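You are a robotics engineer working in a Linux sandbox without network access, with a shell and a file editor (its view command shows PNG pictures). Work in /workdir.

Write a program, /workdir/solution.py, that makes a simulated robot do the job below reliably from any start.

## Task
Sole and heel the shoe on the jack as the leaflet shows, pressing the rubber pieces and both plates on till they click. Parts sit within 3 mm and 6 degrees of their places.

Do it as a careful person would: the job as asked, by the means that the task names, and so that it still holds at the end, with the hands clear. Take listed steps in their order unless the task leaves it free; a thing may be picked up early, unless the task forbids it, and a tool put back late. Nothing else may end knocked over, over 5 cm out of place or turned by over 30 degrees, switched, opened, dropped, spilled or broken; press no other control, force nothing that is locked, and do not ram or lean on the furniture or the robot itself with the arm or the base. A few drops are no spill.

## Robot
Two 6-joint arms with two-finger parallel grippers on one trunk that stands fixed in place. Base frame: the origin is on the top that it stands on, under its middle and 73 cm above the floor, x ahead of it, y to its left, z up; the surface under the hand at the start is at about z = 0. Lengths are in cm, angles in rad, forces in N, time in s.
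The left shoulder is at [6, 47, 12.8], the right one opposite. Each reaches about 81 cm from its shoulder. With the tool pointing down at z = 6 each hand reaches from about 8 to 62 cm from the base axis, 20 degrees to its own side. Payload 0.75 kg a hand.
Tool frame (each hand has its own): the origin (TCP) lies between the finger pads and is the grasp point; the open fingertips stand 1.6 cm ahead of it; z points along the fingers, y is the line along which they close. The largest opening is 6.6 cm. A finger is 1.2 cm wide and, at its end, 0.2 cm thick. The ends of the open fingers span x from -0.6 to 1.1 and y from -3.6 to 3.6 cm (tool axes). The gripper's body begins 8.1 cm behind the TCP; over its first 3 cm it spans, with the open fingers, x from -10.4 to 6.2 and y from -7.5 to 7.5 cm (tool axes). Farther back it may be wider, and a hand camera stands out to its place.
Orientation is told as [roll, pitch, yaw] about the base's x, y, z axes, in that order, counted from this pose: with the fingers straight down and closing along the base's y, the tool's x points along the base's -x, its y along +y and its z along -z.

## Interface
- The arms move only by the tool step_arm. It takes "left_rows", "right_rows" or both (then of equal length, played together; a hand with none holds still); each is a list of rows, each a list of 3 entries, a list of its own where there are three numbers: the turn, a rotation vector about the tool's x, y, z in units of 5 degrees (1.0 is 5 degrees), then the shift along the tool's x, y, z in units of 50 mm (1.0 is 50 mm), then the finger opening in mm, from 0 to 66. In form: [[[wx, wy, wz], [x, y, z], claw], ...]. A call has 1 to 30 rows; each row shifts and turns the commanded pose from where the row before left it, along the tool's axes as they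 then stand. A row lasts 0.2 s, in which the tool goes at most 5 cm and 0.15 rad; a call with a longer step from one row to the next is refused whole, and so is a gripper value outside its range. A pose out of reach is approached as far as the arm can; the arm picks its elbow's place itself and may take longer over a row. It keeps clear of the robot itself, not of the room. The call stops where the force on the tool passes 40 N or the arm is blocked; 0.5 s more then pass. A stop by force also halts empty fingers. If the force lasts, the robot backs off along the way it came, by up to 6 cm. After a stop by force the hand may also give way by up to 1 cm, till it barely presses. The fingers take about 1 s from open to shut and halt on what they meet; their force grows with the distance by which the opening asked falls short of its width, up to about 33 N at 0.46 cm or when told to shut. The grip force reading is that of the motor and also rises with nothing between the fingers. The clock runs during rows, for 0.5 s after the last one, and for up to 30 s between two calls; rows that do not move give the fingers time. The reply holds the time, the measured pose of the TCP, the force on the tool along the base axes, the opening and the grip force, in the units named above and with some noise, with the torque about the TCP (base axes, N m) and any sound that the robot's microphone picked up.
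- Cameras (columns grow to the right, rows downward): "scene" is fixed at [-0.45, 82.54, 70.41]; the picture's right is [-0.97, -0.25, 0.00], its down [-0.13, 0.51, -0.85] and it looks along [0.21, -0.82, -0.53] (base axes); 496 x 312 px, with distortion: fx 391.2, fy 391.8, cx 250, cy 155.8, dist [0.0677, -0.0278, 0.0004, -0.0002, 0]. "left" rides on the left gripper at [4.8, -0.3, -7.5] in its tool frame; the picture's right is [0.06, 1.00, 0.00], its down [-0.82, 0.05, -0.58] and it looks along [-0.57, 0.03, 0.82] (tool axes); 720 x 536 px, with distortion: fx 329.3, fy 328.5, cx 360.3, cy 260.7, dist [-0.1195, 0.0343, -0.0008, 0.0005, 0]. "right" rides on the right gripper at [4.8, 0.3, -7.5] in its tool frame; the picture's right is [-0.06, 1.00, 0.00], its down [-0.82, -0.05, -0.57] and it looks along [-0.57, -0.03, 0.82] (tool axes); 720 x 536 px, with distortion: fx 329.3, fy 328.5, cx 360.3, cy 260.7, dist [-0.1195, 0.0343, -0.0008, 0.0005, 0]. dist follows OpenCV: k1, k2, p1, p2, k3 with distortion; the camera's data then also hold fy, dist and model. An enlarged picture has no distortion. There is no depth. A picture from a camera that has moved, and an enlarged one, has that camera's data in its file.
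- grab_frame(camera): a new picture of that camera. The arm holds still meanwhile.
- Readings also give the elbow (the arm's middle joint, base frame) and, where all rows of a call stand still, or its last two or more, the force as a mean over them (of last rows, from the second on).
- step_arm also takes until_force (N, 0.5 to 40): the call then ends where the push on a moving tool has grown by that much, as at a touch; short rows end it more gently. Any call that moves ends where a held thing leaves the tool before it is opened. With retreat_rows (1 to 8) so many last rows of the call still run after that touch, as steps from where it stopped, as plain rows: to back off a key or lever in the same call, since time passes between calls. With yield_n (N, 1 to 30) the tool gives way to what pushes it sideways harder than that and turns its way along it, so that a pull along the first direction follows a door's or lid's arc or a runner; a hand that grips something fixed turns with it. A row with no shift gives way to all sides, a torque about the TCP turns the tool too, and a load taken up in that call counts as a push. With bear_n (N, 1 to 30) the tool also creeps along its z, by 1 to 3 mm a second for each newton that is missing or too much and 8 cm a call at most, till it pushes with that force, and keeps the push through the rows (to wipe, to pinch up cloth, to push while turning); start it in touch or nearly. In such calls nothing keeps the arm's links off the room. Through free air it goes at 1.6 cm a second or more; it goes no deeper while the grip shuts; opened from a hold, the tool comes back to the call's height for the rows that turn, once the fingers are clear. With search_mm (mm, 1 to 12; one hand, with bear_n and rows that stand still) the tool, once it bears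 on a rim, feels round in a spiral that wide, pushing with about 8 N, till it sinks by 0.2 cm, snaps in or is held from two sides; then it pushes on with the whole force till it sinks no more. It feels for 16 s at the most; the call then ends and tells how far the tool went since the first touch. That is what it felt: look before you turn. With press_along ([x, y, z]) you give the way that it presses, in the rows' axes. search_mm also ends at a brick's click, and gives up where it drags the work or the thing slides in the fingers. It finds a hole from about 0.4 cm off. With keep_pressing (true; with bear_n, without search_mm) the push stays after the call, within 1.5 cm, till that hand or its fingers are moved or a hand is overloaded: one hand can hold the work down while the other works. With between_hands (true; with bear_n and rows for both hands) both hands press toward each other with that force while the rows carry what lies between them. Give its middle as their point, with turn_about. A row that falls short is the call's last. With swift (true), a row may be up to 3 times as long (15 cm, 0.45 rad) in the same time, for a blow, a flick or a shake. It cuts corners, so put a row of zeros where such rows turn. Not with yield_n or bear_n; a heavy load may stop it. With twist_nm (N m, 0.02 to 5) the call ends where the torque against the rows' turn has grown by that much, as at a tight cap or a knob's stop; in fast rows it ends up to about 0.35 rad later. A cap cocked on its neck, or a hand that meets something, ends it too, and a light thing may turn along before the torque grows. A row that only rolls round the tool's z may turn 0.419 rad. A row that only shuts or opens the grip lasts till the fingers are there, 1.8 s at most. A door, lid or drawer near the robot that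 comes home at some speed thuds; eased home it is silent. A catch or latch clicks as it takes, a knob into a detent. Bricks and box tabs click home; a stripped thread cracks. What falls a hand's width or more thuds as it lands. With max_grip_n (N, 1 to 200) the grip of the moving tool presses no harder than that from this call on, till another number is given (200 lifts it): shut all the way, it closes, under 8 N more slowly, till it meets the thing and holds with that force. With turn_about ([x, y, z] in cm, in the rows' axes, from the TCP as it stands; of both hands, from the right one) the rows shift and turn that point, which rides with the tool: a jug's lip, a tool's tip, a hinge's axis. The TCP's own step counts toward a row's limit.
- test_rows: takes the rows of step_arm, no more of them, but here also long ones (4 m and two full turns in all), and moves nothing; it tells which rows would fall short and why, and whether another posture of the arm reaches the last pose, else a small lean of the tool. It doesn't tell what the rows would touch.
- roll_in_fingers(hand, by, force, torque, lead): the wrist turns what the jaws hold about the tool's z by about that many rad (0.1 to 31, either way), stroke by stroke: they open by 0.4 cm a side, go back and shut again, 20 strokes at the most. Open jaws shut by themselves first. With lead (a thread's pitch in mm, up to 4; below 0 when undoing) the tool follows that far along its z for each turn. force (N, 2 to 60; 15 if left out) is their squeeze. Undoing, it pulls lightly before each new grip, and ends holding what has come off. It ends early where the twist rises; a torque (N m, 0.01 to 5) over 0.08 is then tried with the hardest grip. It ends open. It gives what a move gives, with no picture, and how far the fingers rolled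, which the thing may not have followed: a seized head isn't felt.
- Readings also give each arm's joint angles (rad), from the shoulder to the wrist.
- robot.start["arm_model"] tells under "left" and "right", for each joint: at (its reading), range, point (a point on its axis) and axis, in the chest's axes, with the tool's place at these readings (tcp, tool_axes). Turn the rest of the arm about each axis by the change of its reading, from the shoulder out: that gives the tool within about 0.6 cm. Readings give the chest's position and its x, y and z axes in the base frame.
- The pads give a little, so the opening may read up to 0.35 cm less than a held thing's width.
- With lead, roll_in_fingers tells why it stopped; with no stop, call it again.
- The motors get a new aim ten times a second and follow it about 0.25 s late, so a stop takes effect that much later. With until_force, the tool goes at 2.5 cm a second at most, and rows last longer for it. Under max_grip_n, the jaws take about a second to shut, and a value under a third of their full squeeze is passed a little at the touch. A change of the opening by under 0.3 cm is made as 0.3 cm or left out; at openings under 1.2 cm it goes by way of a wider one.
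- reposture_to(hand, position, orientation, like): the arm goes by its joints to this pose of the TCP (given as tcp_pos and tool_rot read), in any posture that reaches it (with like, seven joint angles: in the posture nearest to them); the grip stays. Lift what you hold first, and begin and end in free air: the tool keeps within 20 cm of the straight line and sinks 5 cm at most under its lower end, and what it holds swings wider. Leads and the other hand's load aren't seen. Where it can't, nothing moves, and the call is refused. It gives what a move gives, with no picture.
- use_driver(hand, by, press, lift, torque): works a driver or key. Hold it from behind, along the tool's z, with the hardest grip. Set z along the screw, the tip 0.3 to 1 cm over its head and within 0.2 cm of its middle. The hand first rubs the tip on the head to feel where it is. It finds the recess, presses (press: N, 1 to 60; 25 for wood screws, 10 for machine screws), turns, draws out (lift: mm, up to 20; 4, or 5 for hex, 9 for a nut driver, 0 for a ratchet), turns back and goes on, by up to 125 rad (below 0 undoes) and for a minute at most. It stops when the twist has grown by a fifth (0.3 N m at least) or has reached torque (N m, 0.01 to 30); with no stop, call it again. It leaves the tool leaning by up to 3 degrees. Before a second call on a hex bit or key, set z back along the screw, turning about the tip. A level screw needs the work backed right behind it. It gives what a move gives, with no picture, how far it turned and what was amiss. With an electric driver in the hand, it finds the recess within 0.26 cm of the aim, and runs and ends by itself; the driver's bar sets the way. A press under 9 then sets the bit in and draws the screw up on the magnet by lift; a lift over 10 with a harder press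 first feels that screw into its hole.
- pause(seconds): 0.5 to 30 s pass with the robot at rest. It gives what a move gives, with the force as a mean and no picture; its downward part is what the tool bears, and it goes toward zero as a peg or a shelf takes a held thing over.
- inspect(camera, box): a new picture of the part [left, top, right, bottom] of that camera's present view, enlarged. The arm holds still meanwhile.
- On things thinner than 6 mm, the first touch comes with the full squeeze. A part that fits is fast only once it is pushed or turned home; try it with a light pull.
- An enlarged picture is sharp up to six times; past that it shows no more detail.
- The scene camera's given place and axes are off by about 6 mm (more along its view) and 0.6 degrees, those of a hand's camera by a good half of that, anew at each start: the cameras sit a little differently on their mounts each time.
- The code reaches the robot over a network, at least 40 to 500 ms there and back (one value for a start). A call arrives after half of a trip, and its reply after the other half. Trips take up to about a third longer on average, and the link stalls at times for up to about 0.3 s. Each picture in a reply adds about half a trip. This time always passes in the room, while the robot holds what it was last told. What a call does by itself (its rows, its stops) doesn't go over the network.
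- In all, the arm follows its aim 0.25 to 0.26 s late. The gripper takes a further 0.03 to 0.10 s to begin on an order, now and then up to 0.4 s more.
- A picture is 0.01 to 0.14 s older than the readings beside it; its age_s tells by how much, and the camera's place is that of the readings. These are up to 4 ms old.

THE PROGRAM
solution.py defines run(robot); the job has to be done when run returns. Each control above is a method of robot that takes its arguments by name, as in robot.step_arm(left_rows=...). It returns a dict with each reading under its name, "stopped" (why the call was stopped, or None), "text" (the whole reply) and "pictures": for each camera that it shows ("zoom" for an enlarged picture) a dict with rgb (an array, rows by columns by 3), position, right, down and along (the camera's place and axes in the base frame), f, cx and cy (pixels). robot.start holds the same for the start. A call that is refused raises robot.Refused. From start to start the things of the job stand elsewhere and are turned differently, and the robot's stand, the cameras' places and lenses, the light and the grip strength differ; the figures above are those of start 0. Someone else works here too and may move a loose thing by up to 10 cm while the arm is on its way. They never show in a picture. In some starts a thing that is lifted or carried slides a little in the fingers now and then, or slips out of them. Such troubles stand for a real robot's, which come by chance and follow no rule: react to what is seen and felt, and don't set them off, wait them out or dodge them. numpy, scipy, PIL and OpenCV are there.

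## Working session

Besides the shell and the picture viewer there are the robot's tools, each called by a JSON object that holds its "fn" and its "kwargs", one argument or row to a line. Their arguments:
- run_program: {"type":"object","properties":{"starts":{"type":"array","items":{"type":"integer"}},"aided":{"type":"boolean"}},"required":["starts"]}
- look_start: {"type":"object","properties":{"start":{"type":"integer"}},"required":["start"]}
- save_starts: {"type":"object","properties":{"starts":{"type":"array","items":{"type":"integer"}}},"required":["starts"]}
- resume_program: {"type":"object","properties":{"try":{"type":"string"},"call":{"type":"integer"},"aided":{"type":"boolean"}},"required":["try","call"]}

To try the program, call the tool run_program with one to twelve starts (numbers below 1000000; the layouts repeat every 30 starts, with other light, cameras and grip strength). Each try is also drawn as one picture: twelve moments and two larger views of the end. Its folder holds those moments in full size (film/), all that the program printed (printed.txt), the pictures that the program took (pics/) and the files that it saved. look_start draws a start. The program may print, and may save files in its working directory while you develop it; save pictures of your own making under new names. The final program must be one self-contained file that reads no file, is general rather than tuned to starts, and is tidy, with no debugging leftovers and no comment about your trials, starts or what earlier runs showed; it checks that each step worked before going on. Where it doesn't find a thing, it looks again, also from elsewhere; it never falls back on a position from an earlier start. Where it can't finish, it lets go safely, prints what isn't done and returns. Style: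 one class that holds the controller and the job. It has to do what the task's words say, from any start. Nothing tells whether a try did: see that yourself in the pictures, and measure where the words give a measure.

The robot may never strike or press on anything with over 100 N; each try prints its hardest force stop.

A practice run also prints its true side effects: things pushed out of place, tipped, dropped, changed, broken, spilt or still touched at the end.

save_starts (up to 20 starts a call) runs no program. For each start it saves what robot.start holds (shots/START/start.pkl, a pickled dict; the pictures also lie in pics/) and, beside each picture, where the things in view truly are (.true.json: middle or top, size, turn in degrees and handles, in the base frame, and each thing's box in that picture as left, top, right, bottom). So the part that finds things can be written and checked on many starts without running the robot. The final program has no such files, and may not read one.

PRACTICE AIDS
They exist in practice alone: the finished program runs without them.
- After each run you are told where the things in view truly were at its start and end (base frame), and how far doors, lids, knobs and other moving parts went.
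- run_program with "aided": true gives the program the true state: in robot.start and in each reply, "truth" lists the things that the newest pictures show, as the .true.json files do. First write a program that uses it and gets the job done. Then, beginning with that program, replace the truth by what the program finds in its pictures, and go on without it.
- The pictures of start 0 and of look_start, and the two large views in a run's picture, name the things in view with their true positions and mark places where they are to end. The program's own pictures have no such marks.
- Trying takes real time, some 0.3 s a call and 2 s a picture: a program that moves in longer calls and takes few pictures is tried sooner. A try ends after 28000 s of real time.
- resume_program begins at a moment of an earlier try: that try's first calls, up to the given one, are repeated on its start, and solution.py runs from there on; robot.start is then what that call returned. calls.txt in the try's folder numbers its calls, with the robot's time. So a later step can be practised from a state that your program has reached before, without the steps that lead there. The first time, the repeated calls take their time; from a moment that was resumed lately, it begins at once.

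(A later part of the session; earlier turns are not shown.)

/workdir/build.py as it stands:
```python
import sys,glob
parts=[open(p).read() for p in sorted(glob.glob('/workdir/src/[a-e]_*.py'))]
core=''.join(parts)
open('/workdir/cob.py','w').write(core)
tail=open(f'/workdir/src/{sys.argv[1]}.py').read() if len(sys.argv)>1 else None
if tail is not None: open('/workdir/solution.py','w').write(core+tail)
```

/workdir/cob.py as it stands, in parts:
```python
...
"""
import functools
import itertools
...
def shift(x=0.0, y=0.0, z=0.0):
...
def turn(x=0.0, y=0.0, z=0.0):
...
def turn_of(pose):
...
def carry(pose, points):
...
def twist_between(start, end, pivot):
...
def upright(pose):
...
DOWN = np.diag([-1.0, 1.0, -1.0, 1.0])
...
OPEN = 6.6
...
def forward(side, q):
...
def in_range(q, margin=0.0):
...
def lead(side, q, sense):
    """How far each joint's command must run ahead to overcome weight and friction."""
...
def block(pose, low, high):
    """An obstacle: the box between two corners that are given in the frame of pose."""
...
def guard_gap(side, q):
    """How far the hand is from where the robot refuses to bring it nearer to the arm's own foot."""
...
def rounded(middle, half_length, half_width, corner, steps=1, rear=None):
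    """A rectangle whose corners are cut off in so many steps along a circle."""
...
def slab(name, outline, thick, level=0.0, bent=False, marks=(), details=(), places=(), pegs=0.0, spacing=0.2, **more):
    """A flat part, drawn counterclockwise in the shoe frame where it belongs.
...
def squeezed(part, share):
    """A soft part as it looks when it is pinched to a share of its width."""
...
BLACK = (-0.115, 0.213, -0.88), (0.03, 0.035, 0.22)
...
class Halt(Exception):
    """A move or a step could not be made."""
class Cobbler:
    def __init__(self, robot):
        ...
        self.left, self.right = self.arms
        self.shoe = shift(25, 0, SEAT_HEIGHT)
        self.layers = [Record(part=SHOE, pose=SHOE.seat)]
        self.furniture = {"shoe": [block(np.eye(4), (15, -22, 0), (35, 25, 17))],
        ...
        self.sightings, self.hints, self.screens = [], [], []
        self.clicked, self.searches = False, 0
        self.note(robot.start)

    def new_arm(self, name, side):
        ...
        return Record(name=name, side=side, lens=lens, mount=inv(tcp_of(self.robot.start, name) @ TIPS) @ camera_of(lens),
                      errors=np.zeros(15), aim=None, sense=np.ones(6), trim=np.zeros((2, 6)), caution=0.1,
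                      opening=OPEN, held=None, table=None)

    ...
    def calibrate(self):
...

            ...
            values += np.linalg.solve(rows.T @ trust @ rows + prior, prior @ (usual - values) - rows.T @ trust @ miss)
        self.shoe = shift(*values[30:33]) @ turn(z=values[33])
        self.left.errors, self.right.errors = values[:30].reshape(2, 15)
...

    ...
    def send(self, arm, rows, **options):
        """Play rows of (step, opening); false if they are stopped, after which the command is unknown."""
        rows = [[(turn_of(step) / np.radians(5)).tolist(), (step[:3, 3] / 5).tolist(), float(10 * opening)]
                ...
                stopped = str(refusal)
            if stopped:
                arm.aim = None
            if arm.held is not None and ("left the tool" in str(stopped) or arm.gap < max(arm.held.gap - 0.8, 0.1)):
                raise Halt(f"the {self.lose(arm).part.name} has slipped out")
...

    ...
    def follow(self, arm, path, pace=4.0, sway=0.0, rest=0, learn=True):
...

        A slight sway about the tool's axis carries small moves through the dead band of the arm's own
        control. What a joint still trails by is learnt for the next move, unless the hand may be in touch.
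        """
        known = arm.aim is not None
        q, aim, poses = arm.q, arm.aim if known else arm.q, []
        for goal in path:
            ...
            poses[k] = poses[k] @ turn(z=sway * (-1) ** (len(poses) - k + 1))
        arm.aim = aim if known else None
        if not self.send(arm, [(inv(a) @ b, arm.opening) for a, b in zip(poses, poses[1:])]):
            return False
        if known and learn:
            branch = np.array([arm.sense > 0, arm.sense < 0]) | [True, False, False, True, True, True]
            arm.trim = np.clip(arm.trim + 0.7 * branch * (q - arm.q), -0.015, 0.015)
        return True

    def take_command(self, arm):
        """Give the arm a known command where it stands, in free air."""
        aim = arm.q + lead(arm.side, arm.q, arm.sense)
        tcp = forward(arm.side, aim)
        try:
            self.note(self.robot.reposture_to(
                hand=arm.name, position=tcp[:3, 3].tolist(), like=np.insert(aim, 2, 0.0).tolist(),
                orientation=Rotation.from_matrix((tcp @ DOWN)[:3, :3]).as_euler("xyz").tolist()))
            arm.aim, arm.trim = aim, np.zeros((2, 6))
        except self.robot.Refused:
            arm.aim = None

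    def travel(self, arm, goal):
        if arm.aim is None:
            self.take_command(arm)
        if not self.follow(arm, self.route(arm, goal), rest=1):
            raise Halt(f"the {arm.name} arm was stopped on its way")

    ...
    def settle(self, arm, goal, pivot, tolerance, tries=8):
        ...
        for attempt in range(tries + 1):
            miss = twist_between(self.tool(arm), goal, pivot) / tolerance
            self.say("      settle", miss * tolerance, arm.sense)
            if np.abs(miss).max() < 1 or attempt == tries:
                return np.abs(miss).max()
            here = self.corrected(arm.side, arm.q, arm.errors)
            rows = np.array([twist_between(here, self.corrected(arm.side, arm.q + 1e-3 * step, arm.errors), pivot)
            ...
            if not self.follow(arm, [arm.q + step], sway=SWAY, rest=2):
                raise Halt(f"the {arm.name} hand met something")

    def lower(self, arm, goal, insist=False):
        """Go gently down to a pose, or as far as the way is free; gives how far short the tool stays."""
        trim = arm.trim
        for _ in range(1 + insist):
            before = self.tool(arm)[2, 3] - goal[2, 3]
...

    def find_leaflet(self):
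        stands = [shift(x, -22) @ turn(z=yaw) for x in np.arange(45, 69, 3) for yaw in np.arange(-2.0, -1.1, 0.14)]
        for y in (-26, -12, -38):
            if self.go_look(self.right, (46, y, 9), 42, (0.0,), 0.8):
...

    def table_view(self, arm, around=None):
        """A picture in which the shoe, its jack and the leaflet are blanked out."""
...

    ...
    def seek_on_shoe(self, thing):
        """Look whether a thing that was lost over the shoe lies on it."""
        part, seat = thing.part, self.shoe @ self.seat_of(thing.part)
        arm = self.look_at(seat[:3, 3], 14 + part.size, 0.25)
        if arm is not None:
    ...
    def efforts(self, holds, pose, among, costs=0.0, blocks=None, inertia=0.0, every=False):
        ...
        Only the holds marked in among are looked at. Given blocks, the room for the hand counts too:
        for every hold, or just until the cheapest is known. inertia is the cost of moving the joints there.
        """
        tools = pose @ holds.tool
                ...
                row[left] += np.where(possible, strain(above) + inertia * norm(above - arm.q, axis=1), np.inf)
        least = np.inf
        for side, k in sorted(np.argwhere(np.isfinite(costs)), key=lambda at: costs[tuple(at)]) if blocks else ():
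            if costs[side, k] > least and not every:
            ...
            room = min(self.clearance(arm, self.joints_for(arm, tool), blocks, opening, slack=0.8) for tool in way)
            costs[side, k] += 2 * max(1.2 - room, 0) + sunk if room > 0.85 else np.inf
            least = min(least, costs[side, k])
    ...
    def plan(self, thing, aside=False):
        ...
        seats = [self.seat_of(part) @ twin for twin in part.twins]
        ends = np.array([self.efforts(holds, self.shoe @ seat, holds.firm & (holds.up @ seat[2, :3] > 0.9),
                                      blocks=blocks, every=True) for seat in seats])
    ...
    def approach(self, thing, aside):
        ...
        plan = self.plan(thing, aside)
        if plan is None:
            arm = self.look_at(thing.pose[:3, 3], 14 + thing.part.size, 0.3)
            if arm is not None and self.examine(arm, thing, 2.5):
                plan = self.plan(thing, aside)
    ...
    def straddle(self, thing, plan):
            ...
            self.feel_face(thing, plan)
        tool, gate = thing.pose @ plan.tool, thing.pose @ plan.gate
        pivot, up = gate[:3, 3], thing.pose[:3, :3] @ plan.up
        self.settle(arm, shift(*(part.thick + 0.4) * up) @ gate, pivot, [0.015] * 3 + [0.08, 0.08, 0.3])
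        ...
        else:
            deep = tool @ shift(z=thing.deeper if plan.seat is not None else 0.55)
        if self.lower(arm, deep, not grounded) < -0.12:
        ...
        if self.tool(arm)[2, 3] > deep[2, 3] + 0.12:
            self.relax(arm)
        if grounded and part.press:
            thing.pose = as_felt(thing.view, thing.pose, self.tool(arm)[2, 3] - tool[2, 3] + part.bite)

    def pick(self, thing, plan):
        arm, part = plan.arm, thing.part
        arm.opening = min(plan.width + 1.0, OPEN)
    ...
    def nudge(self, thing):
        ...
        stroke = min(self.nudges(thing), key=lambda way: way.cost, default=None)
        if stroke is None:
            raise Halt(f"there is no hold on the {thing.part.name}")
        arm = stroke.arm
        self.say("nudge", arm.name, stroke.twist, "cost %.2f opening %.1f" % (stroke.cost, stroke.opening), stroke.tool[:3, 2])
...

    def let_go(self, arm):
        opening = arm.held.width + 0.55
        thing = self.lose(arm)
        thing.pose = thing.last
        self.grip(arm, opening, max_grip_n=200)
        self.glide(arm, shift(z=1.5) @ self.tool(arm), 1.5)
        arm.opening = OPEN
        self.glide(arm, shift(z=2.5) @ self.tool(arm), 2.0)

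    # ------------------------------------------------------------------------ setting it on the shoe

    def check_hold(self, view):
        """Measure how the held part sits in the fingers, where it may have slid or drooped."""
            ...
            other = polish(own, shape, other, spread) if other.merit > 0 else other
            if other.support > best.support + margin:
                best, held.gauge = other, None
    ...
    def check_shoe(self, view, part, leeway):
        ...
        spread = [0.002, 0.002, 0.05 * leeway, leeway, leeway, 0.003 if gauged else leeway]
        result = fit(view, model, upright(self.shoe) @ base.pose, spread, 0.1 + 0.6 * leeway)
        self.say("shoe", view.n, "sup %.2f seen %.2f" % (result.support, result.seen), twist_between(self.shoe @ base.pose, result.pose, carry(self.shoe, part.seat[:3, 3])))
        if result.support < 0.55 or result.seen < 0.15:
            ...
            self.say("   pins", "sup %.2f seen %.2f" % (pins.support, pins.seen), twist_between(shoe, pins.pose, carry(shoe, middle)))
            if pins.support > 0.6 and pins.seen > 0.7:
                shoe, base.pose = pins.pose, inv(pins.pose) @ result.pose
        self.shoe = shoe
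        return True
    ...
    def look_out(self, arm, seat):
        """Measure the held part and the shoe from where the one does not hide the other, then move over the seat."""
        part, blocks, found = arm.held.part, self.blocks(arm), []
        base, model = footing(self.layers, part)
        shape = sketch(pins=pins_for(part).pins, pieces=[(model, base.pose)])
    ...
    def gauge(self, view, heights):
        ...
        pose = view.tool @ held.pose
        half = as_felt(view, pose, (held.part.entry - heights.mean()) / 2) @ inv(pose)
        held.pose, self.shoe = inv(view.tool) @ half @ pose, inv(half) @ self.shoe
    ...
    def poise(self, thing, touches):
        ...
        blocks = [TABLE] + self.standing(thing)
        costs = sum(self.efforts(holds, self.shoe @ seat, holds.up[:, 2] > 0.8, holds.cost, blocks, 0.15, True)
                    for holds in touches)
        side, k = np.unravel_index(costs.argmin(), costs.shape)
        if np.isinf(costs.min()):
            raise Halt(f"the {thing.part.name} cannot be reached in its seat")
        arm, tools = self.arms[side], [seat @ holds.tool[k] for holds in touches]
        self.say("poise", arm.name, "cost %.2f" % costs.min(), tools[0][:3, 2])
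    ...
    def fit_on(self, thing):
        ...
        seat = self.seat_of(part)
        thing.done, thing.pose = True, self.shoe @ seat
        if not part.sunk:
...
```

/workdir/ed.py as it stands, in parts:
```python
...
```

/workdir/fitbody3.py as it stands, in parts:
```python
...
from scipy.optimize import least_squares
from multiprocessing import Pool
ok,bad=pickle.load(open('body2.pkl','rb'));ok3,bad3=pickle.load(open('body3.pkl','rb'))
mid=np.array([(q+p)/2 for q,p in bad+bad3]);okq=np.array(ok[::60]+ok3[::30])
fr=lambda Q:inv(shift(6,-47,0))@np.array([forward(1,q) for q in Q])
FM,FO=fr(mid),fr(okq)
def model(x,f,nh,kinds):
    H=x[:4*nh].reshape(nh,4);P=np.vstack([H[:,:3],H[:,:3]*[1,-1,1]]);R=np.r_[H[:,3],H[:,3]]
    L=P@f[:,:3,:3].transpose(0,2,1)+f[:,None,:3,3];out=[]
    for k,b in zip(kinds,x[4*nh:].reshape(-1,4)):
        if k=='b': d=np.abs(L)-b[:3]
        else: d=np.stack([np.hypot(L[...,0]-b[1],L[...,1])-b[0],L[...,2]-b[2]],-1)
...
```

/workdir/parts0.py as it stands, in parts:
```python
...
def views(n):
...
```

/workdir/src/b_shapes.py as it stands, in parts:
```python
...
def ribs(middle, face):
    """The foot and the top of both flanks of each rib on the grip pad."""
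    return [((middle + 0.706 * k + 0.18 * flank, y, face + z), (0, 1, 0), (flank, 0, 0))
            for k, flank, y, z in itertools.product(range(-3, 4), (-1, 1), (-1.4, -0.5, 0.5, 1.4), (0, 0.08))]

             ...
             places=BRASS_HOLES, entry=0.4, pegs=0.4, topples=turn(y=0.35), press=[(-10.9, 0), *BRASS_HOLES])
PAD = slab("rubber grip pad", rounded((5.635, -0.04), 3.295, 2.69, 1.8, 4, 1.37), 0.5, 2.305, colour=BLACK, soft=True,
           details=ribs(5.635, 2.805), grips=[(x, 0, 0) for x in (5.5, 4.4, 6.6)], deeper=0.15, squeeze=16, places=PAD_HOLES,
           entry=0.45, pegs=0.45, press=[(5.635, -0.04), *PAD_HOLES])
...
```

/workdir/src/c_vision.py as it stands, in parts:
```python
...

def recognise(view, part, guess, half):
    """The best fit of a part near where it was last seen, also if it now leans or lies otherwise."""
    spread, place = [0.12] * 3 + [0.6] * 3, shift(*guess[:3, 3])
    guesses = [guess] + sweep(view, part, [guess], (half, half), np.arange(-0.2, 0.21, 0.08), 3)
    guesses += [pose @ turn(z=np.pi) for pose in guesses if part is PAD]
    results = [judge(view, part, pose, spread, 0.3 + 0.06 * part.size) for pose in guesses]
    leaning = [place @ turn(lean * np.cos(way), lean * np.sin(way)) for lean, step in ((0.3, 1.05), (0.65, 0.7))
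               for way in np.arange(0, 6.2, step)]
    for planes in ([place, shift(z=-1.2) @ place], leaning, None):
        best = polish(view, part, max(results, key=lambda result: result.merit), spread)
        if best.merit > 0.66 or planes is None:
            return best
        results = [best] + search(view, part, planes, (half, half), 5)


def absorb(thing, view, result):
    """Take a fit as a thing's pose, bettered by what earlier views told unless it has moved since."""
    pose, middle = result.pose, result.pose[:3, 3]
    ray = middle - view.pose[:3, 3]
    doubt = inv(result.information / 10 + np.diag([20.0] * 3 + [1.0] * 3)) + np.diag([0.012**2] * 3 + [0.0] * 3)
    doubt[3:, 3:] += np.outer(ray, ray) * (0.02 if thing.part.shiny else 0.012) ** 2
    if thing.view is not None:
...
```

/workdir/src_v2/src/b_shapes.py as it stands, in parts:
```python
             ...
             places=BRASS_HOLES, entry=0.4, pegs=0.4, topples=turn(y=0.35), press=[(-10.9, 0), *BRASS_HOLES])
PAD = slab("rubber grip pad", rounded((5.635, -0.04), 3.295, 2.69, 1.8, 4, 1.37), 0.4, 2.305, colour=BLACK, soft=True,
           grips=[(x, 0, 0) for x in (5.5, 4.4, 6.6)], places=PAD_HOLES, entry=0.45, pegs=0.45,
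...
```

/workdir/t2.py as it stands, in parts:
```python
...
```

```bash
cd /workdir; cat > e2.py <<'EOF'
from ed import *
# ---- control
sub(D,'''errors=np.zeros(15), aim=None, sense=np.ones(6), trim=np.zeros((2, 6)), caution=0.1,
                      opening=OPEN, held=None, table=None)''','''errors=np.zeros(15), aim=np.delete(self.robot.start[name + "_joint angles"], 2), adrift=True,
                      sense=np.ones(6), trim=np.zeros((2, 6)), caution=0.3, opening=OPEN, held=None, table=None)''')
sub(D,'''        self.shoe = shift(25, 0, SEAT_HEIGHT)
        self.layers''','''        # The shoe's place as the calibration has it, and as the working hand has last seen it.
        self.home = self.shoe = shift(25, 0, SEAT_HEIGHT)
        self.layers''')
sub(D,'self.clicked, self.searches = False, 0','self.clicked, self.searches, self.stumped = False, 0, 0')
sub(D,'self.shoe = shift(*values[30:33]) @ turn(z=values[33])','self.home = self.shoe = shift(*values[30:33]) @ turn(z=values[33])')
sub(D,'after which the command is unknown','after which the command is only guessed')
sub(D,'''            if stopped:
                arm.aim = None
''','''            if stopped:
                arm.aim, arm.adrift = arm.q + lead(arm.side, arm.q, arm.sense), True
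''')
sub(D,'''What a joint still trails by is learnt for the next move, unless the hand may be in touch.
        """
        known = arm.aim is not None
        q, aim, poses = arm.q, arm.aim if known else arm.q, []''','''What a joint still trails by is learnt for the next move, unless the hand may be in touch;
        where that is more than friction explains, the command has drifted from the one that is reckoned with.
        """
        q, aim, poses = arm.q, arm.aim, []''')
sub(D,'arm.aim = aim if known else None','arm.aim = aim')
sub(D,'if known and learn:','if learn:')
sub(D,'''(q - arm.q), -0.015, 0.015)
''','''(q - arm.q), -0.03, 0.03)
            arm.adrift |= (np.abs(arm.trim) > [0.012, 0.025, 0.025, 0.012, 0.012, 0.012]).any()
''')
between(D,'    def take_command(','        if not self.follow(arm, self.route','''    def take_command(self, arm):
        """If the arm's command has drifted, give it a known one where it stands."""
        if not arm.adrift:
            return
        self.say("   take command", arm.trim.ravel())
        aim = arm.q + lead(arm.side, arm.q, arm.sense)
        tcp = forward(arm.side, aim)
        with contextlib.suppress(self.robot.Refused):
            self.note(self.robot.reposture_to(
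                hand=arm.name, position=tcp[:3, 3].tolist(), like=np.insert(aim, 2, 0.0).tolist(),
                orientation=Rotation.from_matrix((tcp @ DOWN)[:3, :3]).as_euler("xyz").tolist()))
            arm.aim, arm.trim, arm.adrift = aim, np.zeros((2, 6)), False

    def travel(self, arm, goal):
        self.take_command(arm)
''')
sub(A,'import functools','import contextlib\nimport functools')
sub(D,'''            miss = twist_between(self.tool(arm), goal, pivot) / tolerance
            self.say("      settle", miss * tolerance, arm.sense)
            if np.abs(miss).max() < 1 or attempt == tries:
                return np.abs(miss).max()
''','''            if attempt % 4 == 0 and attempt < tries:
                self.take_command(arm)
            miss = twist_between(self.tool(arm), goal, pivot) / tolerance
            self.say("      settle", miss * tolerance, arm.sense)
            if np.abs(miss).max() < 1 or attempt == tries:
                break
''')
sub(D,'''                raise Halt(f"the {arm.name} hand met something")
''','''                raise Halt(f"the {arm.name} hand met something")
        if norm((miss * tolerance)[3:5]) > 0.45:
            arm.caution += 0.3 * (guard_gap(arm.side, arm.q) < 1.5)
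            raise Halt(f"the {arm.name} hand does not get to its place")
        return np.abs(miss).max()
''')
# ---- seeing
between(C,'def recognise(','def absorb(','''def recognise(view, part, guess, half):
    """The best fit of a part near where it was last seen, also if it now leans or lies otherwise."""
    def credit(result):
        return result.merit * np.exp(min(carry(result.pose, part.rim)[:, 2].min() + 0.4, 0))

    spread, place = [0.12] * 3 + [0.6] * 3, shift(*guess[:2, 3], max(guess[2, 3], 0.2))
    guesses = [guess] + sweep(view, part, [guess], (half, half), np.arange(-0.2, 0.21, 0.08), 3)
    guesses += [pose @ turn(z=np.pi) for pose in guesses if part is PAD]
    results = [judge(view, part, pose, spread, 0.3 + 0.06 * part.size) for pose in guesses]
    level = [shift(z=z) @ place for z in (0, -1.2, 1.5) if place[2, 3] + z > -0.4]
    leaning = [place @ turn(lean * np.cos(way), lean * np.sin(way)) for lean, step in ((0.3, 1.05), (0.65, 0.7))
               for way in np.arange(0, 6.2, step)]
    for planes in (level, leaning, None):
        best = max(results, key=credit)
        best = max(best, polish(view, part, best, spread), key=credit)
        if credit(best) > 0.66 and best.support > 0.75 or planes is None:
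            return best
        results = [best] + search(view, part, planes, (half, half), 5)


''')
between(E,'        for y in (-26, -12, -38):','    def table_view','''        fits = []
        for y in (-26, -12, -38):
            if all(result.support < 0.55 for result in fits) and self.go_look(self.right, (46, y, 9), 42, (0.0,), 0.8):
                view = self.photo(self.right)
                guesses = sweep(view, LEAFLET, [stand @ LEAFLET_FACE for stand in stands], (26, 0.5), (0.0,), 5)
                results = [fit(view, LEAFLET, guess, [0.01, 0.01, 0.1, 2.5, 2.5, 0.3], 1.5) for guess in guesses]
                fits += [result for result in results if result.support > 0.48 and result.seen > 0.3]
        if fits:
            best = max(fits, key=lambda result: result.support * min(result.seen, 0.6))
            self.say("leaflet", best.support, best.seen, (best.pose @ inv(LEAFLET_FACE))[:3, 3], np.degrees(turn_of(best.pose @ inv(LEAFLET_FACE))))
            self.furniture["leaflet"] = [block(best.pose, (-21.5, -14.5, -10), (21.5, 14.5, 0.5))]
            self.screens.append(carry(best.pose, LEAFLET.rim))

''')
sub(E,'''    def find_leaflet(self):
''','''    def find_leaflet(self):
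        """Find the leaflet's stand; until then all the room that it may take up is kept clear of."""
''')
# ---- planning
sub(F,'''            costs[side, k] += 2 * max(1.2 - room, 0) + sunk if room > 0.85 else np.inf''','''            costs[side, k] += 2 * max(1.2 - room, 0) + sunk if room > need else np.inf''')
sub(F,'''        least = np.inf
        for side, k in sorted''','''        least, need = np.inf, np.interp(self.stumped, (1, 5), (0.85, 0.25))
        for side, k in sorted''')
sub(F,'''for every hold, or just until the cheapest is known. inertia is the cost of moving the joints there.
''','''for every hold, or just until the cheapest is known; the more often no hold was found, the less room will do.
        inertia is the cost of moving the joints there.
''')
sub(F,'self.efforts(holds, self.shoe @ seat, holds.firm','self.efforts(holds, self.home @ seat, holds.firm')
sub(F,'self.efforts(holds, self.shoe @ seat, holds.up[:, 2] > 0.8','self.efforts(holds, self.home @ seat, holds.up[:, 2] > 0.8')
sub(F,'''        if np.isinf(costs.min()):
            raise Halt''','''        if np.isinf(costs.min()):
            self.stumped += 2
            raise Halt''')
sub(F,'part, seat = thing.part, self.shoe @ self.seat_of(thing.part)\n        arm = self.look_at(','self.shoe = self.home\n        part, seat = thing.part, self.shoe @ self.seat_of(thing.part)\n        arm = self.look_at(')
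sub(F,'''        if stroke is None:
''','''        if stroke is None:
            self.forget(thing)
''')
sub(F,'''        if plan is None:
            return self.nudge(thing)''','''        if plan is None:
            self.stumped += 1
            return self.nudge(thing)''')
sub(F,'self.clicked, self.searches = False, 0','self.clicked, self.searches, self.stumped = False, 0, 0')
sub(F,'thing.done, thing.pose = True, self.shoe @ seat','thing.done, thing.pose = True, self.home @ seat')
sub(F,'''        part, blocks, found = arm.held.part, self.blocks(arm), []
''','''        self.shoe = self.home
        part, blocks, found = arm.held.part, self.blocks(arm), []
''')
# ---- taking
sub(F,'''        tool, gate = thing.pose @ plan.tool, thing.pose @ plan.gate
''','''        # On the ground the upper finger must not pass over the edge of a thing that leans.
        level = turn(x=grounded * np.clip((thing.pose @ plan.tool)[2, 1], -0.1, 0.1))
        tool, gate = thing.pose @ plan.tool @ level, thing.pose @ plan.gate @ level
''')
sub(F,'if plan.seat is not None else 0.55)','if plan.seat is not None else 0.4)')
sub(F,'''            self.relax(arm)
        if grounded and part.press:
            thing.pose = as_felt(thing.view, thing.pose, self.tool(arm)[2, 3] - tool[2, 3] + part.bite)
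''','''            self.relax(arm)
            if grounded and part.press:
                underside = carry(thing.pose, np.vstack([part.rim, part.feet]))[:, 2].min()
                higher = fingertips(self.tool(arm), arm.gap)[:, 2].min() - underside
                thing.pose = as_felt(thing.view, thing.pose, np.clip(higher, -0.35, 0.35))
''')
sub(F,'''    def let_go(self, arm):
''','''    def let_go(self, arm):
        """Open the fingers and lift them; from a part on the pins that leaves them little room they first slide off."""
''')
sub(F,'''        self.grip(arm, opening, max_grip_n=200)
        self.glide(arm, shift(z=1.5)''','''        self.grip(arm, opening, max_grip_n=200)
        for far in (-3.0, 3.6) if thing.part.gates and self.astray(thing) < 1.5 else ():
            tool = shift(*far * self.home[:3, 0]) @ self.tool(arm)
            q = self.joints_for(arm, tool)
            if in_range(q) and self.clearance(arm, q, self.blocks(arm), slack=2.0) > 0.5:
                self.glide(arm, tool, learn=False)
                break
        self.glide(arm, shift(z=1.5)''')
# ---- on the shoe
sub(F,'if other.support > best.support + margin:','if other.support > best.support + margin + min(0.1 * departure(shape, other.pose, held.pose), 0.15):')
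sub(F,'''        result = fit(view, model, upright(self.shoe) @ base.pose, spread, 0.1 + 0.6 * leeway)
''','''        starts = [np.zeros(3)] + [sign * way for sign in (1, -1) for way in np.diag([0.25, 0.25, 0.4]) if leeway > 0.2]
        result = max((fit(view, model, shift(*start) @ upright(self.shoe) @ base.pose, spread, 0.1 + 0.6 * leeway)
                      for start in starts), key=lambda result: result.support)
''')
sub(F,'''            if pins.support > 0.6 and pins.seen > 0.7:
                shoe, base.pose = pins.pose, inv(pins.pose) @ result.pose
''','''            lie = inv(pins.pose) @ result.pose
            if pins.support > 0.6 and pins.seen > 0.7 and departure(base.part, lie, base.part.seat) < 0.35:
                shoe, base.pose = pins.pose, lie
''')
sub(F,'''        half = as_felt(view, pose, (held.part.entry - heights.mean()) / 2) @ inv(pose)''','''        half = as_felt(view, pose, np.clip(held.part.entry - heights.mean(), -0.5, 0.5) / 2) @ inv(pose)''')
EOF
PYTHONPATH=. python e2.py && python build.py x_first && cat t.py && cat ld.py && cat smoke.py
```

```text
from ld import *
from mont import mont
V,st=load('035_start48');V2,_=load('034_start53');V3,_=load('035_start30')
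own=lambda v:Record(**{**vars(v),'pose':v.mount})
H=[v for v in V+V2+V3 if v.held and v.held[0]=='rubber grip pad'][::3]
ims=[]
for k in (2,3,6,9,14,22):
    v=H[k];sh=squeezed(PAD,min((v.gap+.09)/5.38,1))
    r=max((judge(own(v),sh,shift(x)@v.held[1],[.01,.08,.03,.2,.03,.1],.2) for x in (-.2,0,.2)),key=lambda r:r.support)
    o=own(v);o.rgb=np.clip((v.rgb/255.)**.55*255,0,255).astype(np.uint8)
    ims.append(crop(o,sh,r.pose,600,1.1));print(k,v.call,v.gap,r.support,twist_between(v.held[1],r.pose,np.zeros(3)))
mont(ims,'v/a.png',3,1,list('abcdef'))
import pickle,cv2,numpy as np,glob
from cob import *
np.set_printoptions(precision=3,suppress=True,linewidth=200)
def load(run,bare=False):
    V,st=pickle.load(open(f'/workdir/runs/{run}/views.pkl','rb'));out=[]
    for d in V:
        d=dict(d);d.setdefault('tag','');d.setdefault('shade',1.);v=Record(**d);v.arm=Record(name=d['armname'],gap=d['gap'],mount=d['mount'],table=d['table'],held=None)
        v.image=cv2.GaussianBlur(v.rgb.astype(np.float32),(0,0),.7);v.hidden=np.zeros(v.rgb.shape[:2],np.uint8)
        if not bare: Cobbler.hide_fingers(v)
        out.append(v)
    return out,st
def bgr(v): return v.rgb[:,:,::-1].copy()
def draw(im,v,part,pose,col=(0,0,255),s=1,off=(0,0)):
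    p,_,_=edges(part,carry(inv(pose),v.pose[:3,3]),v.f)
    for u in (project(v,carry(pose,p))-off+.5)*s-.5: cv2.circle(im,tuple(int(x) for x in np.round(np.clip(u,-1e4,1e4)*8)),6,col,-1,cv2.LINE_AA,3)
    return im
def crop(v,part,pose,size=400,margin=1.25,dots=True,more=()):
    u=project(v,carry(pose,part.rim));c=(u.min(0)+u.max(0))/2;h=np.ptp(u,axis=0).max()/2*margin+6;s=size/2/h
    im=cv2.warpAffine(bgr(v),np.array([[s,0,-(c[0]-h)*s+s/2-.5],[0,s,-(c[1]-h)*s+s/2-.5]]),(size,size),flags=cv2.INTER_CUBIC)
    if dots:
        draw(im,v,part,pose,(0,0,255),s,c-h)
        for p2,q in more: draw(im,v,p2,q,(0,255,0),s,c-h)
    return im
def rectify(v,plane,half,scale):
    size=(int(2*half[0]*scale),int(2*half[1]*scale))
    sheet=plane@shift(-half[0],half[1],0)@np.diag([1/scale,-1/scale,1,1])
    warp=np.array([[v.f,0,v.centre[0]],[0,v.f,v.centre[1]],[0,0,1]])@(inv(v.pose)@sheet)[:3,[0,1,3]]
    return cv2.warpPerspective(bgr(v),warp,size,flags=cv2.INTER_CUBIC|cv2.WARP_INVERSE_MAP)
def grid(im,half,scale,step=1,col=(0,200,0)):
    o=im.copy()
    for x in np.arange(-50,50,step):
        u=int(round((x+half[0])*scale));cv2.line(o,(u,0),(u,9999),col,1);cv2.putText(im,'%g'%x,(u+1,10),0,.35,(0,0,255));cv2.putText(o,'%g'%x,(u+1,10),0,.35,(0,0,255))
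        u=int(round((half[1]-x)*scale));cv2.line(o,(0,u),(9999,u),col,1);cv2.putText(im,'%g'%x,(0,u-1),0,.35,(0,0,255));cv2.putText(o,'%g'%x,(0,u-1),0,.35,(0,0,255))
    return cv2.addWeighted(im,.6,o,.4,0)
def table(v):
    X=np.array([(x,y,0) for x in range(8,50,2) for y in range(-56,58,2)],float)
    return np.median(tone(pixels_at(v.image,project(v,X[in_sight(v,X)]))[:,0]),0)
def load15(run):
    V,st=load(run);tr={(t['name'],tuple(t['centre'])):t for v in V for t in v.truth or []}
    d=st['shoe'][:3,3]-[*[t for t in tr.values() if t['name']=='lasted shoe'][0]['centre'][:2],13.35]
    for v in V: v.table=np.median([table(w) for w in V if w.tag=='survey' and w.arm.name==v.arm.name],0)
    return V,d
P={p.name:p for p in LEAFLET_ORDER[::-1]}
"""offline smoke test: perfect vision, ideal arm, no contact"""
import sys,tplan,cob,time,traceback
from tplan import *
rng=np.random.default_rng(0)
def good(view,part,guess,*a):
    return Record(pose=guess,information=np.eye(6)*1e3,seen=.9,support=.9 if rng.random()>.1 or part is OUTSOLE else .6,colour=.9,merit=.9)
for n in ('fit','judge','recognise'): setattr(cob,n,good)
cob.polish=lambda v,p,b,s:b
def make(k,verbose):
    c=world(k)
    if verbose: c.say=lambda *a:print(*a) if not a[0].startswith('   ') else None
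    def follow(arm,path,*a,**kw):
        arm.q=np.array(path[-1]);arm.read=forward(arm.side,arm.q);arm.aim=arm.q;send(arm,[]);return True
    def send(arm,rows,**kw):
        arm.gap=arm.opening if arm.opening>0 or c.want is None else c.want;return True
    c.want=None;c.follow=follow;c.send=send;c.take_command=lambda arm:None
    pick=c.pick
    def pick2(thing,plan):
        c.want=plan.width-.1;pick(thing,plan)
    c.pick=pick2
    let=c.let_go
    def let2(arm):
        t=arm.held.thing;let(arm);c.want=None
        if c.astray(t)<3: t.pose=c.shoe@c.seat_of(t.part)
        else: t.pose=shift(z=-t.pose[2,3])@t.pose
    c.let_go=let2
    press=c.press
    def press2(t): press(t);c.clicked=True;return True
    c.press=press2
    class Rb:
        start=c.robot.start;Refused=KeyError
        def inspect(s,camera,box):
            p=s.start['pictures'][camera];return dict(text='',pictures=dict(zoom=p))
    c.robot=Rb()
    photo=c.photo
    def photo2(*a,**k):
        v=photo(*a,**k);v.n=0;return v
    c.photo=photo2
    return c
if __name__=='__main__':
  for k in map(int,sys.argv[1:]):
    c=make(k,False);halts=[];c.say=lambda *a:halts.append(str(a[1])) if a[0] in('HALT','nudge') else None
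    t0=time.time()
    try:
        for a in c.arms: c.park(a)
        for t in c.things:
            if t.pose is not None: c.fit_on(t)
        c.recover();[c.park(a) for a in c.arms]
        print(k,'ok',halts,'%.0fs'%(time.time()-t0),flush=True)
    except Exception: print(k,halts,traceback.format_exc()[-900:],flush=True)
```

```bash
cd /workdir; cat > t1.py <<'EOF'
import pickle,glob,numpy as np,cob
from cob import *
np.set_printoptions(precision=2,suppress=True,linewidth=200)
for f in sorted(glob.glob('runs/03[2-5]*/views.pkl')):
    V,st=pickle.load(open(f,'rb'))
    # home = the shoe at the first view after calibration
    S=[v['shoe'] for v in V]
    h=[v['shoe'] for v in V if v['table'] is not None]
    if not h: continue
    home=h[0];out=[];last=None
    for k,v in enumerate(V):
        if v['table'] is None or (last is not None and np.allclose(last,v['shoe'])): continue
        last=v['shoe'];out.append(np.r_[twist_between(home,last,home[:3,3])])
    out=np.array(out)
    print(f,len(out),'median abs',np.median(np.abs(out),0),'90%',np.percentile(np.abs(out),90,0),'max',np.abs(out).max(0))
EOF
python t1.py
```

```text
runs/032_start14/views.pkl 14 median abs [0.   0.   0.01 0.04 0.03 0.02] 90% [0.   0.   0.01 0.08 0.09 0.04] max [0.   0.   0.01 0.12 0.11 0.06]
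runs/032_start3/views.pkl 33 median abs [0.   0.   0.   0.02 0.04 0.04] 90% [0.   0.   0.   0.08 0.1  0.07] max [0.   0.   0.01 0.1  0.12 0.09]
runs/034_start44/views.pkl 27 median abs [0.   0.   0.01 0.04 0.05 0.03] 90% [0.   0.   0.01 0.13 0.1  0.14] max [0.   0.   0.01 0.17 0.14 0.16]
runs/034_start53/views.pkl 90 median abs [0.   0.   0.02 0.1  0.03 0.02] 90% [0.   0.   0.02 0.13 0.1  0.06] max [0.   0.   0.02 0.17 0.21 0.1 ]
runs/035_start30/views.pkl 22 median abs [0.   0.   0.   0.03 0.01 0.02] 90% [0.   0.   0.01 0.07 0.06 0.08] max [0.   0.   0.01 0.11 0.2  0.29]
runs/035_start48/views.pkl 39 median abs [0.   0.   0.01 0.05 0.09 0.05] 90% [0.   0.   0.03 0.15 0.16 0.33] max [0.   0.   0.03 0.21 0.27 0.45]
```

```bash
cd /workdir; cat > t.py <<'EOF'
from ld import *
import cob
V,st=load('035_start48');V2,_=load('034_start53');V3,_=load('035_start30')
own=lambda v:Record(**{**vars(v),'pose':v.mount})
H=[v for v in V+V2+V3 if v.held and v.held[0]=='rubber grip pad'][::4]
print(len(H))
def model(thick,z0,z1,hw,c1=1.8,c2=1.37,L=3.295,W=2.69):
    det=[((5.635+0.706*k+hw*f,y,2.305+z),(0,1,0),(f,0,0)) for k,f,y,z in itertools.product(range(-3,4),(-1,1),(-1.4,-.5,.5,1.4),(z0,z1))]
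    return slab("rubber grip pad", rounded((5.635, -0.04), L,W, c1, 4, c2), thick, 2.305, colour=BLACK, soft=True,details=det)
def ev(m):
    o=[]
    for v in H:
        sh=squeezed(m,min((v.gap+.09)/5.38,1))
        r=max((judge(own(v),sh,shift(x)@v.held[1],[.01,.08,.03,.2,.03,.1],.2) for x in (-.2,0,.2)),key=lambda r:r.support)
        o.append(r.support)
    return np.array(o)
for a in [(.5,.5,.58,.18),(.5,.5,.57,.2),(.44,.44,.5,.2),(.42,.42,.5,.2),(.44,.44,.5,.18),(.4,.4,.5,.2),(.4,.4,.48,.2),(.44,.44,.52,.2),(.46,.46,.54,.2),(.44,.44,.5,.2,1.95,1.5),(.44,.44,.5,.2,1.8,1.37,3.27,2.66),(.44,.44,.5,.22)]:
    o=ev(model(*a));print(a,'%.3f'%o.mean(),np.round(o,2))
EOF
python t.py; grep -h -A3 -i "grip pad" shots/33/pics/*scene*.true.json | head; python - <<'EOF'
import json,glob
for f in glob.glob('/workdir/shots/33/pics/*scene*.true.json'):
    d=json.load(open(f))
    for t in (d if isinstance(d,list) else d.get('things',d)):
        if 'pad' in t['name']: print(t)
EOF
```

```text
19
(0.5, 0.5, 0.58, 0.18) 0.735 [0.8  0.65 0.61 0.74 0.87 0.89 0.63 0.6  0.82 0.76 0.75 0.74 0.74 0.76 0.74 0.69 0.68 0.75 0.75]
(0.5, 0.5, 0.57, 0.2) 0.741 [0.8  0.65 0.57 0.75 0.88 0.87 0.6  0.57 0.82 0.78 0.77 0.77 0.78 0.78 0.78 0.71 0.71 0.74 0.75]
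(0.44, 0.44, 0.5, 0.2) 0.735 [0.8  0.6  0.55 0.75 0.74 0.79 0.62 0.61 0.82 0.79 0.78 0.78 0.79 0.79 0.78 0.73 0.73 0.74 0.76]
(0.42, 0.42, 0.5, 0.2) 0.742 [0.8  0.67 0.63 0.69 0.82 0.86 0.67 0.63 0.82 0.77 0.76 0.75 0.77 0.77 0.76 0.71 0.73 0.74 0.75]
(0.44, 0.44, 0.5, 0.18) 0.736 [0.8  0.64 0.59 0.75 0.74 0.79 0.63 0.6  0.82 0.77 0.76 0.76 0.78 0.79 0.77 0.75 0.73 0.76 0.75]
(0.4, 0.4, 0.5, 0.2) 0.757 [0.8  0.75 0.69 0.67 0.82 0.88 0.74 0.7  0.82 0.75 0.74 0.73 0.75 0.75 0.74 0.79 0.77 0.75 0.74]
(0.4, 0.4, 0.48, 0.2) 0.737 [0.8  0.66 0.61 0.7  0.77 0.83 0.67 0.62 0.82 0.77 0.76 0.76 0.77 0.78 0.76 0.72 0.73 0.74 0.75]
(0.44, 0.44, 0.52, 0.2) 0.744 [0.8  0.68 0.64 0.71 0.81 0.84 0.68 0.65 0.82 0.77 0.76 0.75 0.77 0.77 0.76 0.71 0.72 0.74 0.75]
(0.46, 0.46, 0.54, 0.2) 0.737 [0.8  0.68 0.65 0.7  0.69 0.84 0.67 0.64 0.82 0.77 0.76 0.75 0.77 0.77 0.76 0.71 0.72 0.74 0.75]
(0.44, 0.44, 0.5, 0.2, 1.95, 1.5) 0.537 [0.46 0.57 0.45 0.76 0.72 0.78 0.52 0.51 0.55 0.46 0.45 0.44 0.47 0.51 0.5  0.52 0.52 0.48 0.51]
(0.44, 0.44, 0.5, 0.2, 1.8, 1.37, 3.27, 2.66) 0.699 [0.75 0.61 0.55 0.74 0.73 0.74 0.6  0.62 0.8  0.73 0.72 0.71 0.74 0.77 0.75 0.67 0.69 0.71 0.67]
(0.44, 0.44, 0.5, 0.22) 0.723 [0.8  0.57 0.55 0.75 0.74 0.79 0.57 0.55 0.82 0.78 0.77 0.77 0.79 0.77 0.77 0.72 0.71 0.76 0.76]
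{"time_s": 0.0, "things": [{"name": "steel shank", "centre": [41.3, 35.5, 0.7], "size": [8.8, 1.4, 2.1], "yaw": 162.0, "tilt": 8, "foot_top_z": [-0.9, 2.3], "box": [249, 120, 261, 122]}, {"name": "cork filler", "centre": [36.5, 36.8, 2.8], "size": [5.8, 4.8, 0.4], "yaw": 90.0, "tilt": 141, "foot_top_z": [0.8, 4.7], "box": [239, 114, 249, 126]}, {"name": "leather outsole", "centre": [17.2, 27.4, 2.2], "size": [25.0, 9.0, 2.3], "yaw": 35.0, "tilt": 7, "foot_top_z": [-0.3, 4.8], "box": [205, 126, 236, 164]}, {"name": "brown heel lift", "centre": [19.0, -17.2, 2.1], "size": [7.1, 6.2, 0.5], "yaw": -91.0, "tilt": 0, "foot_top_z": [1.8, 2.3], "box": [267, 196, 285, 211]}, {"name": "tan heel lift", "centre": [28.4, -17.4, 2.1], "size": [7.1, 6.2, 0.5], "yaw": -91.0, "tilt": 0, "foot_top_z": [1.8, 2.3], "box": [285, 189, 303, 198]}, {"name": "brown heel lift", "centre": [28.1, -26.6, 2.1], "size": [7.1, 6.2, 0.5], "yaw": -91.0, "tilt": 0, "foot_top_z": [1.8, 2.3], "box": [299, 201, 315, 217]}, {"name": "tan heel lift", "centre": [18.7, -26.4, 2.1], "size": [7.1, 6.2, 0.5], "yaw": -91.0, "tilt": 0, "foot_top_z": [1.8, 2.3], "box": [279, 210, 287, 226]}, {"name": "rubber heel piece", "centre": [18.5, -35.6, 2.1], "size": [7.1, 6.2, 0.6], "yaw": -91.0, "tilt": 0, "foot_top_z": [1.8, 2.4], "box": [299, 225, 311, 240]}, {"name": "brass heel plate", "centre": [27.9, -33.2, 1.8], "size": [2.7, 5.5, 0.8], "yaw": -91.0, "tilt": 0, "foot_top_z": [1.4, 2.2], "box": [310, 216, 322, 224]}, {"name": "steel toe plate", "centre": [27.9, -38.9, 2.0], "size": [2.7, 6.8, 0.4], "yaw": -91.0, "tilt": 0, "foot_top_z": [1.8, 2.2], "box": [315, 222, 328, 232]}, {"name": "rubber grip pad", "centre": [37.0, 23.3, 1.8], "size": [6.6, 5.4, 1.0], "yaw": -90.0, "tilt": 0, "foot_top_z": [1.4, 2.3], "box": [255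, 130, 265, 138]}, {"name": "lasted shoe", "centre": [27.5, 4.0, 10.3], "size": [25.0, 9.0, 11.8], "yaw": -90.0, "tilt": 0, "foot_top_z": [4.4, 16.3], "box": [247, 130, 282, 165]}, {"name": "leaflet", "centre": [52.7, -13.8, 13.3], "size": [42.0, 19.3, 26.5], "yaw": -95.0, "tilt": 0, "foot_top_z": [0.0, 26.5], "box": [295, 97, 382, 210]}, {"name": "heel parts board", "centre": [23.4, -26.7, 0.9], "size": [28.0, 18.0, 1.8], "yaw": -91.0, "tilt": 0, "foot_top_z": [0.0, 1.8], "box": [260, 189, 334, 244]}, {"name": "sole parts board", "centre": [31.0, 34.0, 1.8], "size": [28.0, 18.0, 3.6], "yaw": -90.0, "tilt": 0, "foot_top_z": [0.0, 3.6], "box": [209, 110, 267, 153]}]}
{'name': 'rubber grip pad', 'centre': [37.0, 23.3, 1.8], 'size': [6.6, 5.4, 1.0], 'yaw': -90.0, 'tilt': 0, 'foot_top_z': [1.4, 2.3], 'box': [255, 130, 265, 138]}
```

```bash
cd /workdir; python - <<'EOF'
s=open('t.py').read()
s=s[:s.index('for a in [')]+'''
from multiprocessing import Pool
def f(a): return ev(model(*a)).mean()
a=np.array([.4,.4,.5,.2,1.8,1.37,3.295,2.69]);st=np.array([.03,.03,.03,.015,.06,.06,.02,.02]);best=f(a)
with Pool(4) as p:
  for it in range(7):
    c=[a+s*st*e for e in np.eye(8) for s in(1,-1)];r=np.array(p.map(f,c))
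    if r.max()<best+.002: break
    a,best=c[r.argmax()],r.max();print(a,best,flush=True)
'''
open('t2.py','w').write(s)
EOF
nproc; timeout 560 python t2.py
```

```text
2
19
```

```bash
cd /workdir; cat > e2.py <<'EOF'
from ed import *
sub(B,'0.18 * flank','0.2 * flank');sub(B,'(0, 0.08))]','(0, 0.1))]')
sub(B,'1.8, 4, 1.37), 0.5, 2.305','1.8, 4, 1.37), 0.4, 2.305');sub(B,'ribs(5.635, 2.805)','ribs(5.635, 2.705)')
EOF
PYTHONPATH=. python e2.py; grep -n "def world" -A22 tplan.py
```

```text
12:def world(k):
13-    c=Cobbler(R(k));c.say=lambda *a:None;T=truth(k);c.furniture['boards']=[]
14-    for t in T:
15-        pose=shift(*t['centre'])@turn(z=np.radians(t['yaw']))
16-        if t['name']=='lasted shoe': c.shoe=shift(*t['centre'][:2],13.35)@turn(z=np.radians(t['yaw']));c.furniture['shoe']=c.shoe_blocks()
17-        elif t['name']=='leaflet': c.furniture['leaflet']=[block(shift(z=-t['centre'][2])@pose@LEAFLET_FACE,(-21.5,-14.5,-10),(21.5,14.5,.5))]
18-        elif 'board' in t['name']:
19-            b=shift(z=-t['centre'][2])@pose;c.furniture['boards'].append(block(b,(-14,-9,0),(14,9,.8)))
20-            if 'sole' in t['name']: c.furniture['posts']+=[block(b,(a,b_,0),(c_,d,top)) for a,b_,c_,d,top in SOLE_POSTS]
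21-        else:
22-            th=[x for x in c.things if x.part.name==t['name'] and x.pose is None]
23-            if th:
24-                p=th[0].part;th[0].pose=pose@(p.lies[0] if p in (None,) or p is SHANK or p is OUTSOLE else np.eye(4))@shift(z=.385 if p is OUTSOLE else -(p.thick-p.pegs)/2)
25-                if p is SHANK: th[0].pose=shift(z=max(0,.2-th[0].pose[2,3]))@th[0].pose
26-    return c
27-if __name__=='__main__':
28-  for k in map(int,sys.argv[1:]) if len(sys.argv)>1 else range(30):
29-    c=world(k);L=[];t0=time.time()
30-    for th in c.things:
31-        p=th.part
32-        if th.pose is None: L.append('?');continue
33-        txt=''
34-        for leg in range(3):
```

```bash
cd /workdir; sed -i 's/if t\[.name.\]==.lasted shoe.: c.shoe=/if t["name"]=="lasted shoe": c.home=c.shoe=/' tplan.py; python build.py x_first; cat order.txt wait.txt; (timeout 500 python smoke.py 7 & timeout 500 python smoke.py 0; wait)
```

```text
0
0 ok ['right', 'the brass heel plate cannot be brought to its place as it is held', 'the steel toe plate cannot be brought to its place as it is held', 'there is no hold on the steel toe plate'] 57s
7 ok ['the steel shank cannot be brought to its place as it is held', 'there is no hold on the steel shank', 'the rubber heel piece cannot be brought to its place as it is held'] 68s
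```

{"fn": "run_program", "kwargs": {
  "starts": [60,37]
}}

```text
start 60: the program ran to its end; ended at 408 s after 218 calls; force stops 0; side effects: none; picture: runs/036_start60/film.png
truly, at the start (base frame, cm): steel shank middle [40.0, 4.9, 0.3], turned -137.0 degrees; cork filler middle [28.2, 26.1, 2.0], turned -73.0 degrees; leather outsole middle [12.9, 15.5, 1.2], turned 155.0 degrees; brown heel lift middle [25.0, -25.0, 2.1], turned -101.0 degrees; tan heel lift middle [34.2, -26.8, 2.1], turned -101.0 degrees; brown heel lift middle [32.4, -35.8, 2.1], turned -101.0 degrees; tan heel lift middle [23.2, -34.0, 2.1], turned -101.0 degrees; rubber heel piece middle [21.4, -43.0, 2.1], turned -101.0 degrees; brass heel plate middle [31.1, -42.3, 1.8], turned -101.0 degrees; steel toe plate middle [30.1, -47.9, 2.0], turned -101.0 degrees; rubber grip pad middle [30.9, 17.3, 1.8], turned -73.0 degrees; lasted shoe middle [27.5, -6.0, 10.3], turned -90.0 degrees; heel parts board middle [27.7, -35.1, 0.9], turned -101.0 degrees; leaflet middle [57.0, -24.6, 13.3], turned -93.0 degrees; sole parts board middle [22.0, 25.8, 1.8], turned -73.0 degrees
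truly, at the end (base frame, cm): steel shank middle [27.9, -4.1, 13.9], turned -90.0 degrees; cork filler middle [27.4, -11.9, 14.8], turned -90.0 degrees; leather outsole middle [27.6, -6.0, 14.8], turned -89.0 degrees; brown heel lift middle [25.0, -25.0, 2.1], turned -101.0 degrees; tan heel lift middle [34.2, -26.8, 2.1], turned -101.0 degrees; brown heel lift middle [32.4, -35.8, 2.1], turned -101.0 degrees; tan heel lift middle [23.2, -34.0, 2.1], turned -101.0 degrees; rubber heel piece middle [21.4, -43.0, 2.1], turned -101.0 degrees; brass heel plate middle [31.1, -42.3, 1.8], turned -101.0 degrees; steel toe plate middle [30.1, -47.9, 2.0], turned -101.0 degrees; rubber grip pad middle [30.9, 17.3, 1.8], turned -73.0 degrees; heel parts board middle [27.7, -35.1, 0.9], turned -101.0 degrees; sole parts board middle [22.0, 25.7, 1.8], turned -73.0 degrees; leaflet middle [57.0, -24.6, 13.3], turned -93.0 degrees
('failed', [2])

start 37: the program ran to its end; ended at 1155 s after 625 calls; force stops 0; side effects: none; picture: runs/036_start37/film.png
truly, at the start (base frame, cm): steel shank middle [40.6, 17.1, 0.3], turned 21.0 degrees; cork filler middle [42.4, 38.0, 2.0], turned -81.0 degrees; leather outsole middle [26.7, 45.7, 1.2], turned 83.0 degrees; brown heel lift middle [22.4, -16.3, 2.1], turned -101.0 degrees; tan heel lift middle [31.6, -18.2, 2.1], turned -101.0 degrees; brown heel lift middle [29.8, -27.2, 2.1], turned -101.0 degrees; tan heel lift middle [20.6, -25.3, 2.1], turned -101.0 degrees; rubber heel piece middle [18.7, -34.3, 2.1], turned -101.0 degrees; brass heel plate middle [28.5, -33.6, 1.8], turned -101.0 degrees; steel toe plate middle [27.4, -39.3, 2.0], turned -101.0 degrees; rubber grip pad middle [43.8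, 28.9, 1.8], turned -81.0 degrees; lasted shoe middle [27.5, 4.0, 10.3], turned -90.0 degrees; heel parts board middle [25.1, -26.4, 0.9], turned -101.0 degrees; sole parts board middle [36.3, 38.6, 1.8], turned -81.0 degrees; leaflet middle [50.8, -30.6, 13.3], turned -90.0 degrees
truly, at the end (base frame, cm): steel shank middle [27.8, 5.8, 13.9], turned -90.0 degrees; cork filler middle [27.4, -1.9, 14.8], turned 90.0 degrees; leather outsole middle [27.5, 4.0, 14.4], turned -90.0 degrees; brown heel lift middle [27.4, 12.9, 14.0], turned -90.0 degrees; tan heel lift middle [27.5, 12.9, 15.5], turned -90.0 degrees; rubber heel piece middle [27.5, 12.9, 16.1], turned -90.0 degrees; brass heel plate middle [27.5, 14.9, 16.3], turned -90.0 degrees; steel toe plate middle [27.4, -39.3, 2.0], turned -101.0 degrees; rubber grip pad middle [27.4, -1.7, 15.5], turned -90.0 degrees; sole parts board middle [36.1, 38.6, 1.8], turned -81.0 degrees; leaflet middle [50.8, -30.6, 13.3], turned -90.0 degrees; heel parts board middle [25.1, -26.4, 0.9], turned -101.0 degrees
('failed', [10])
```

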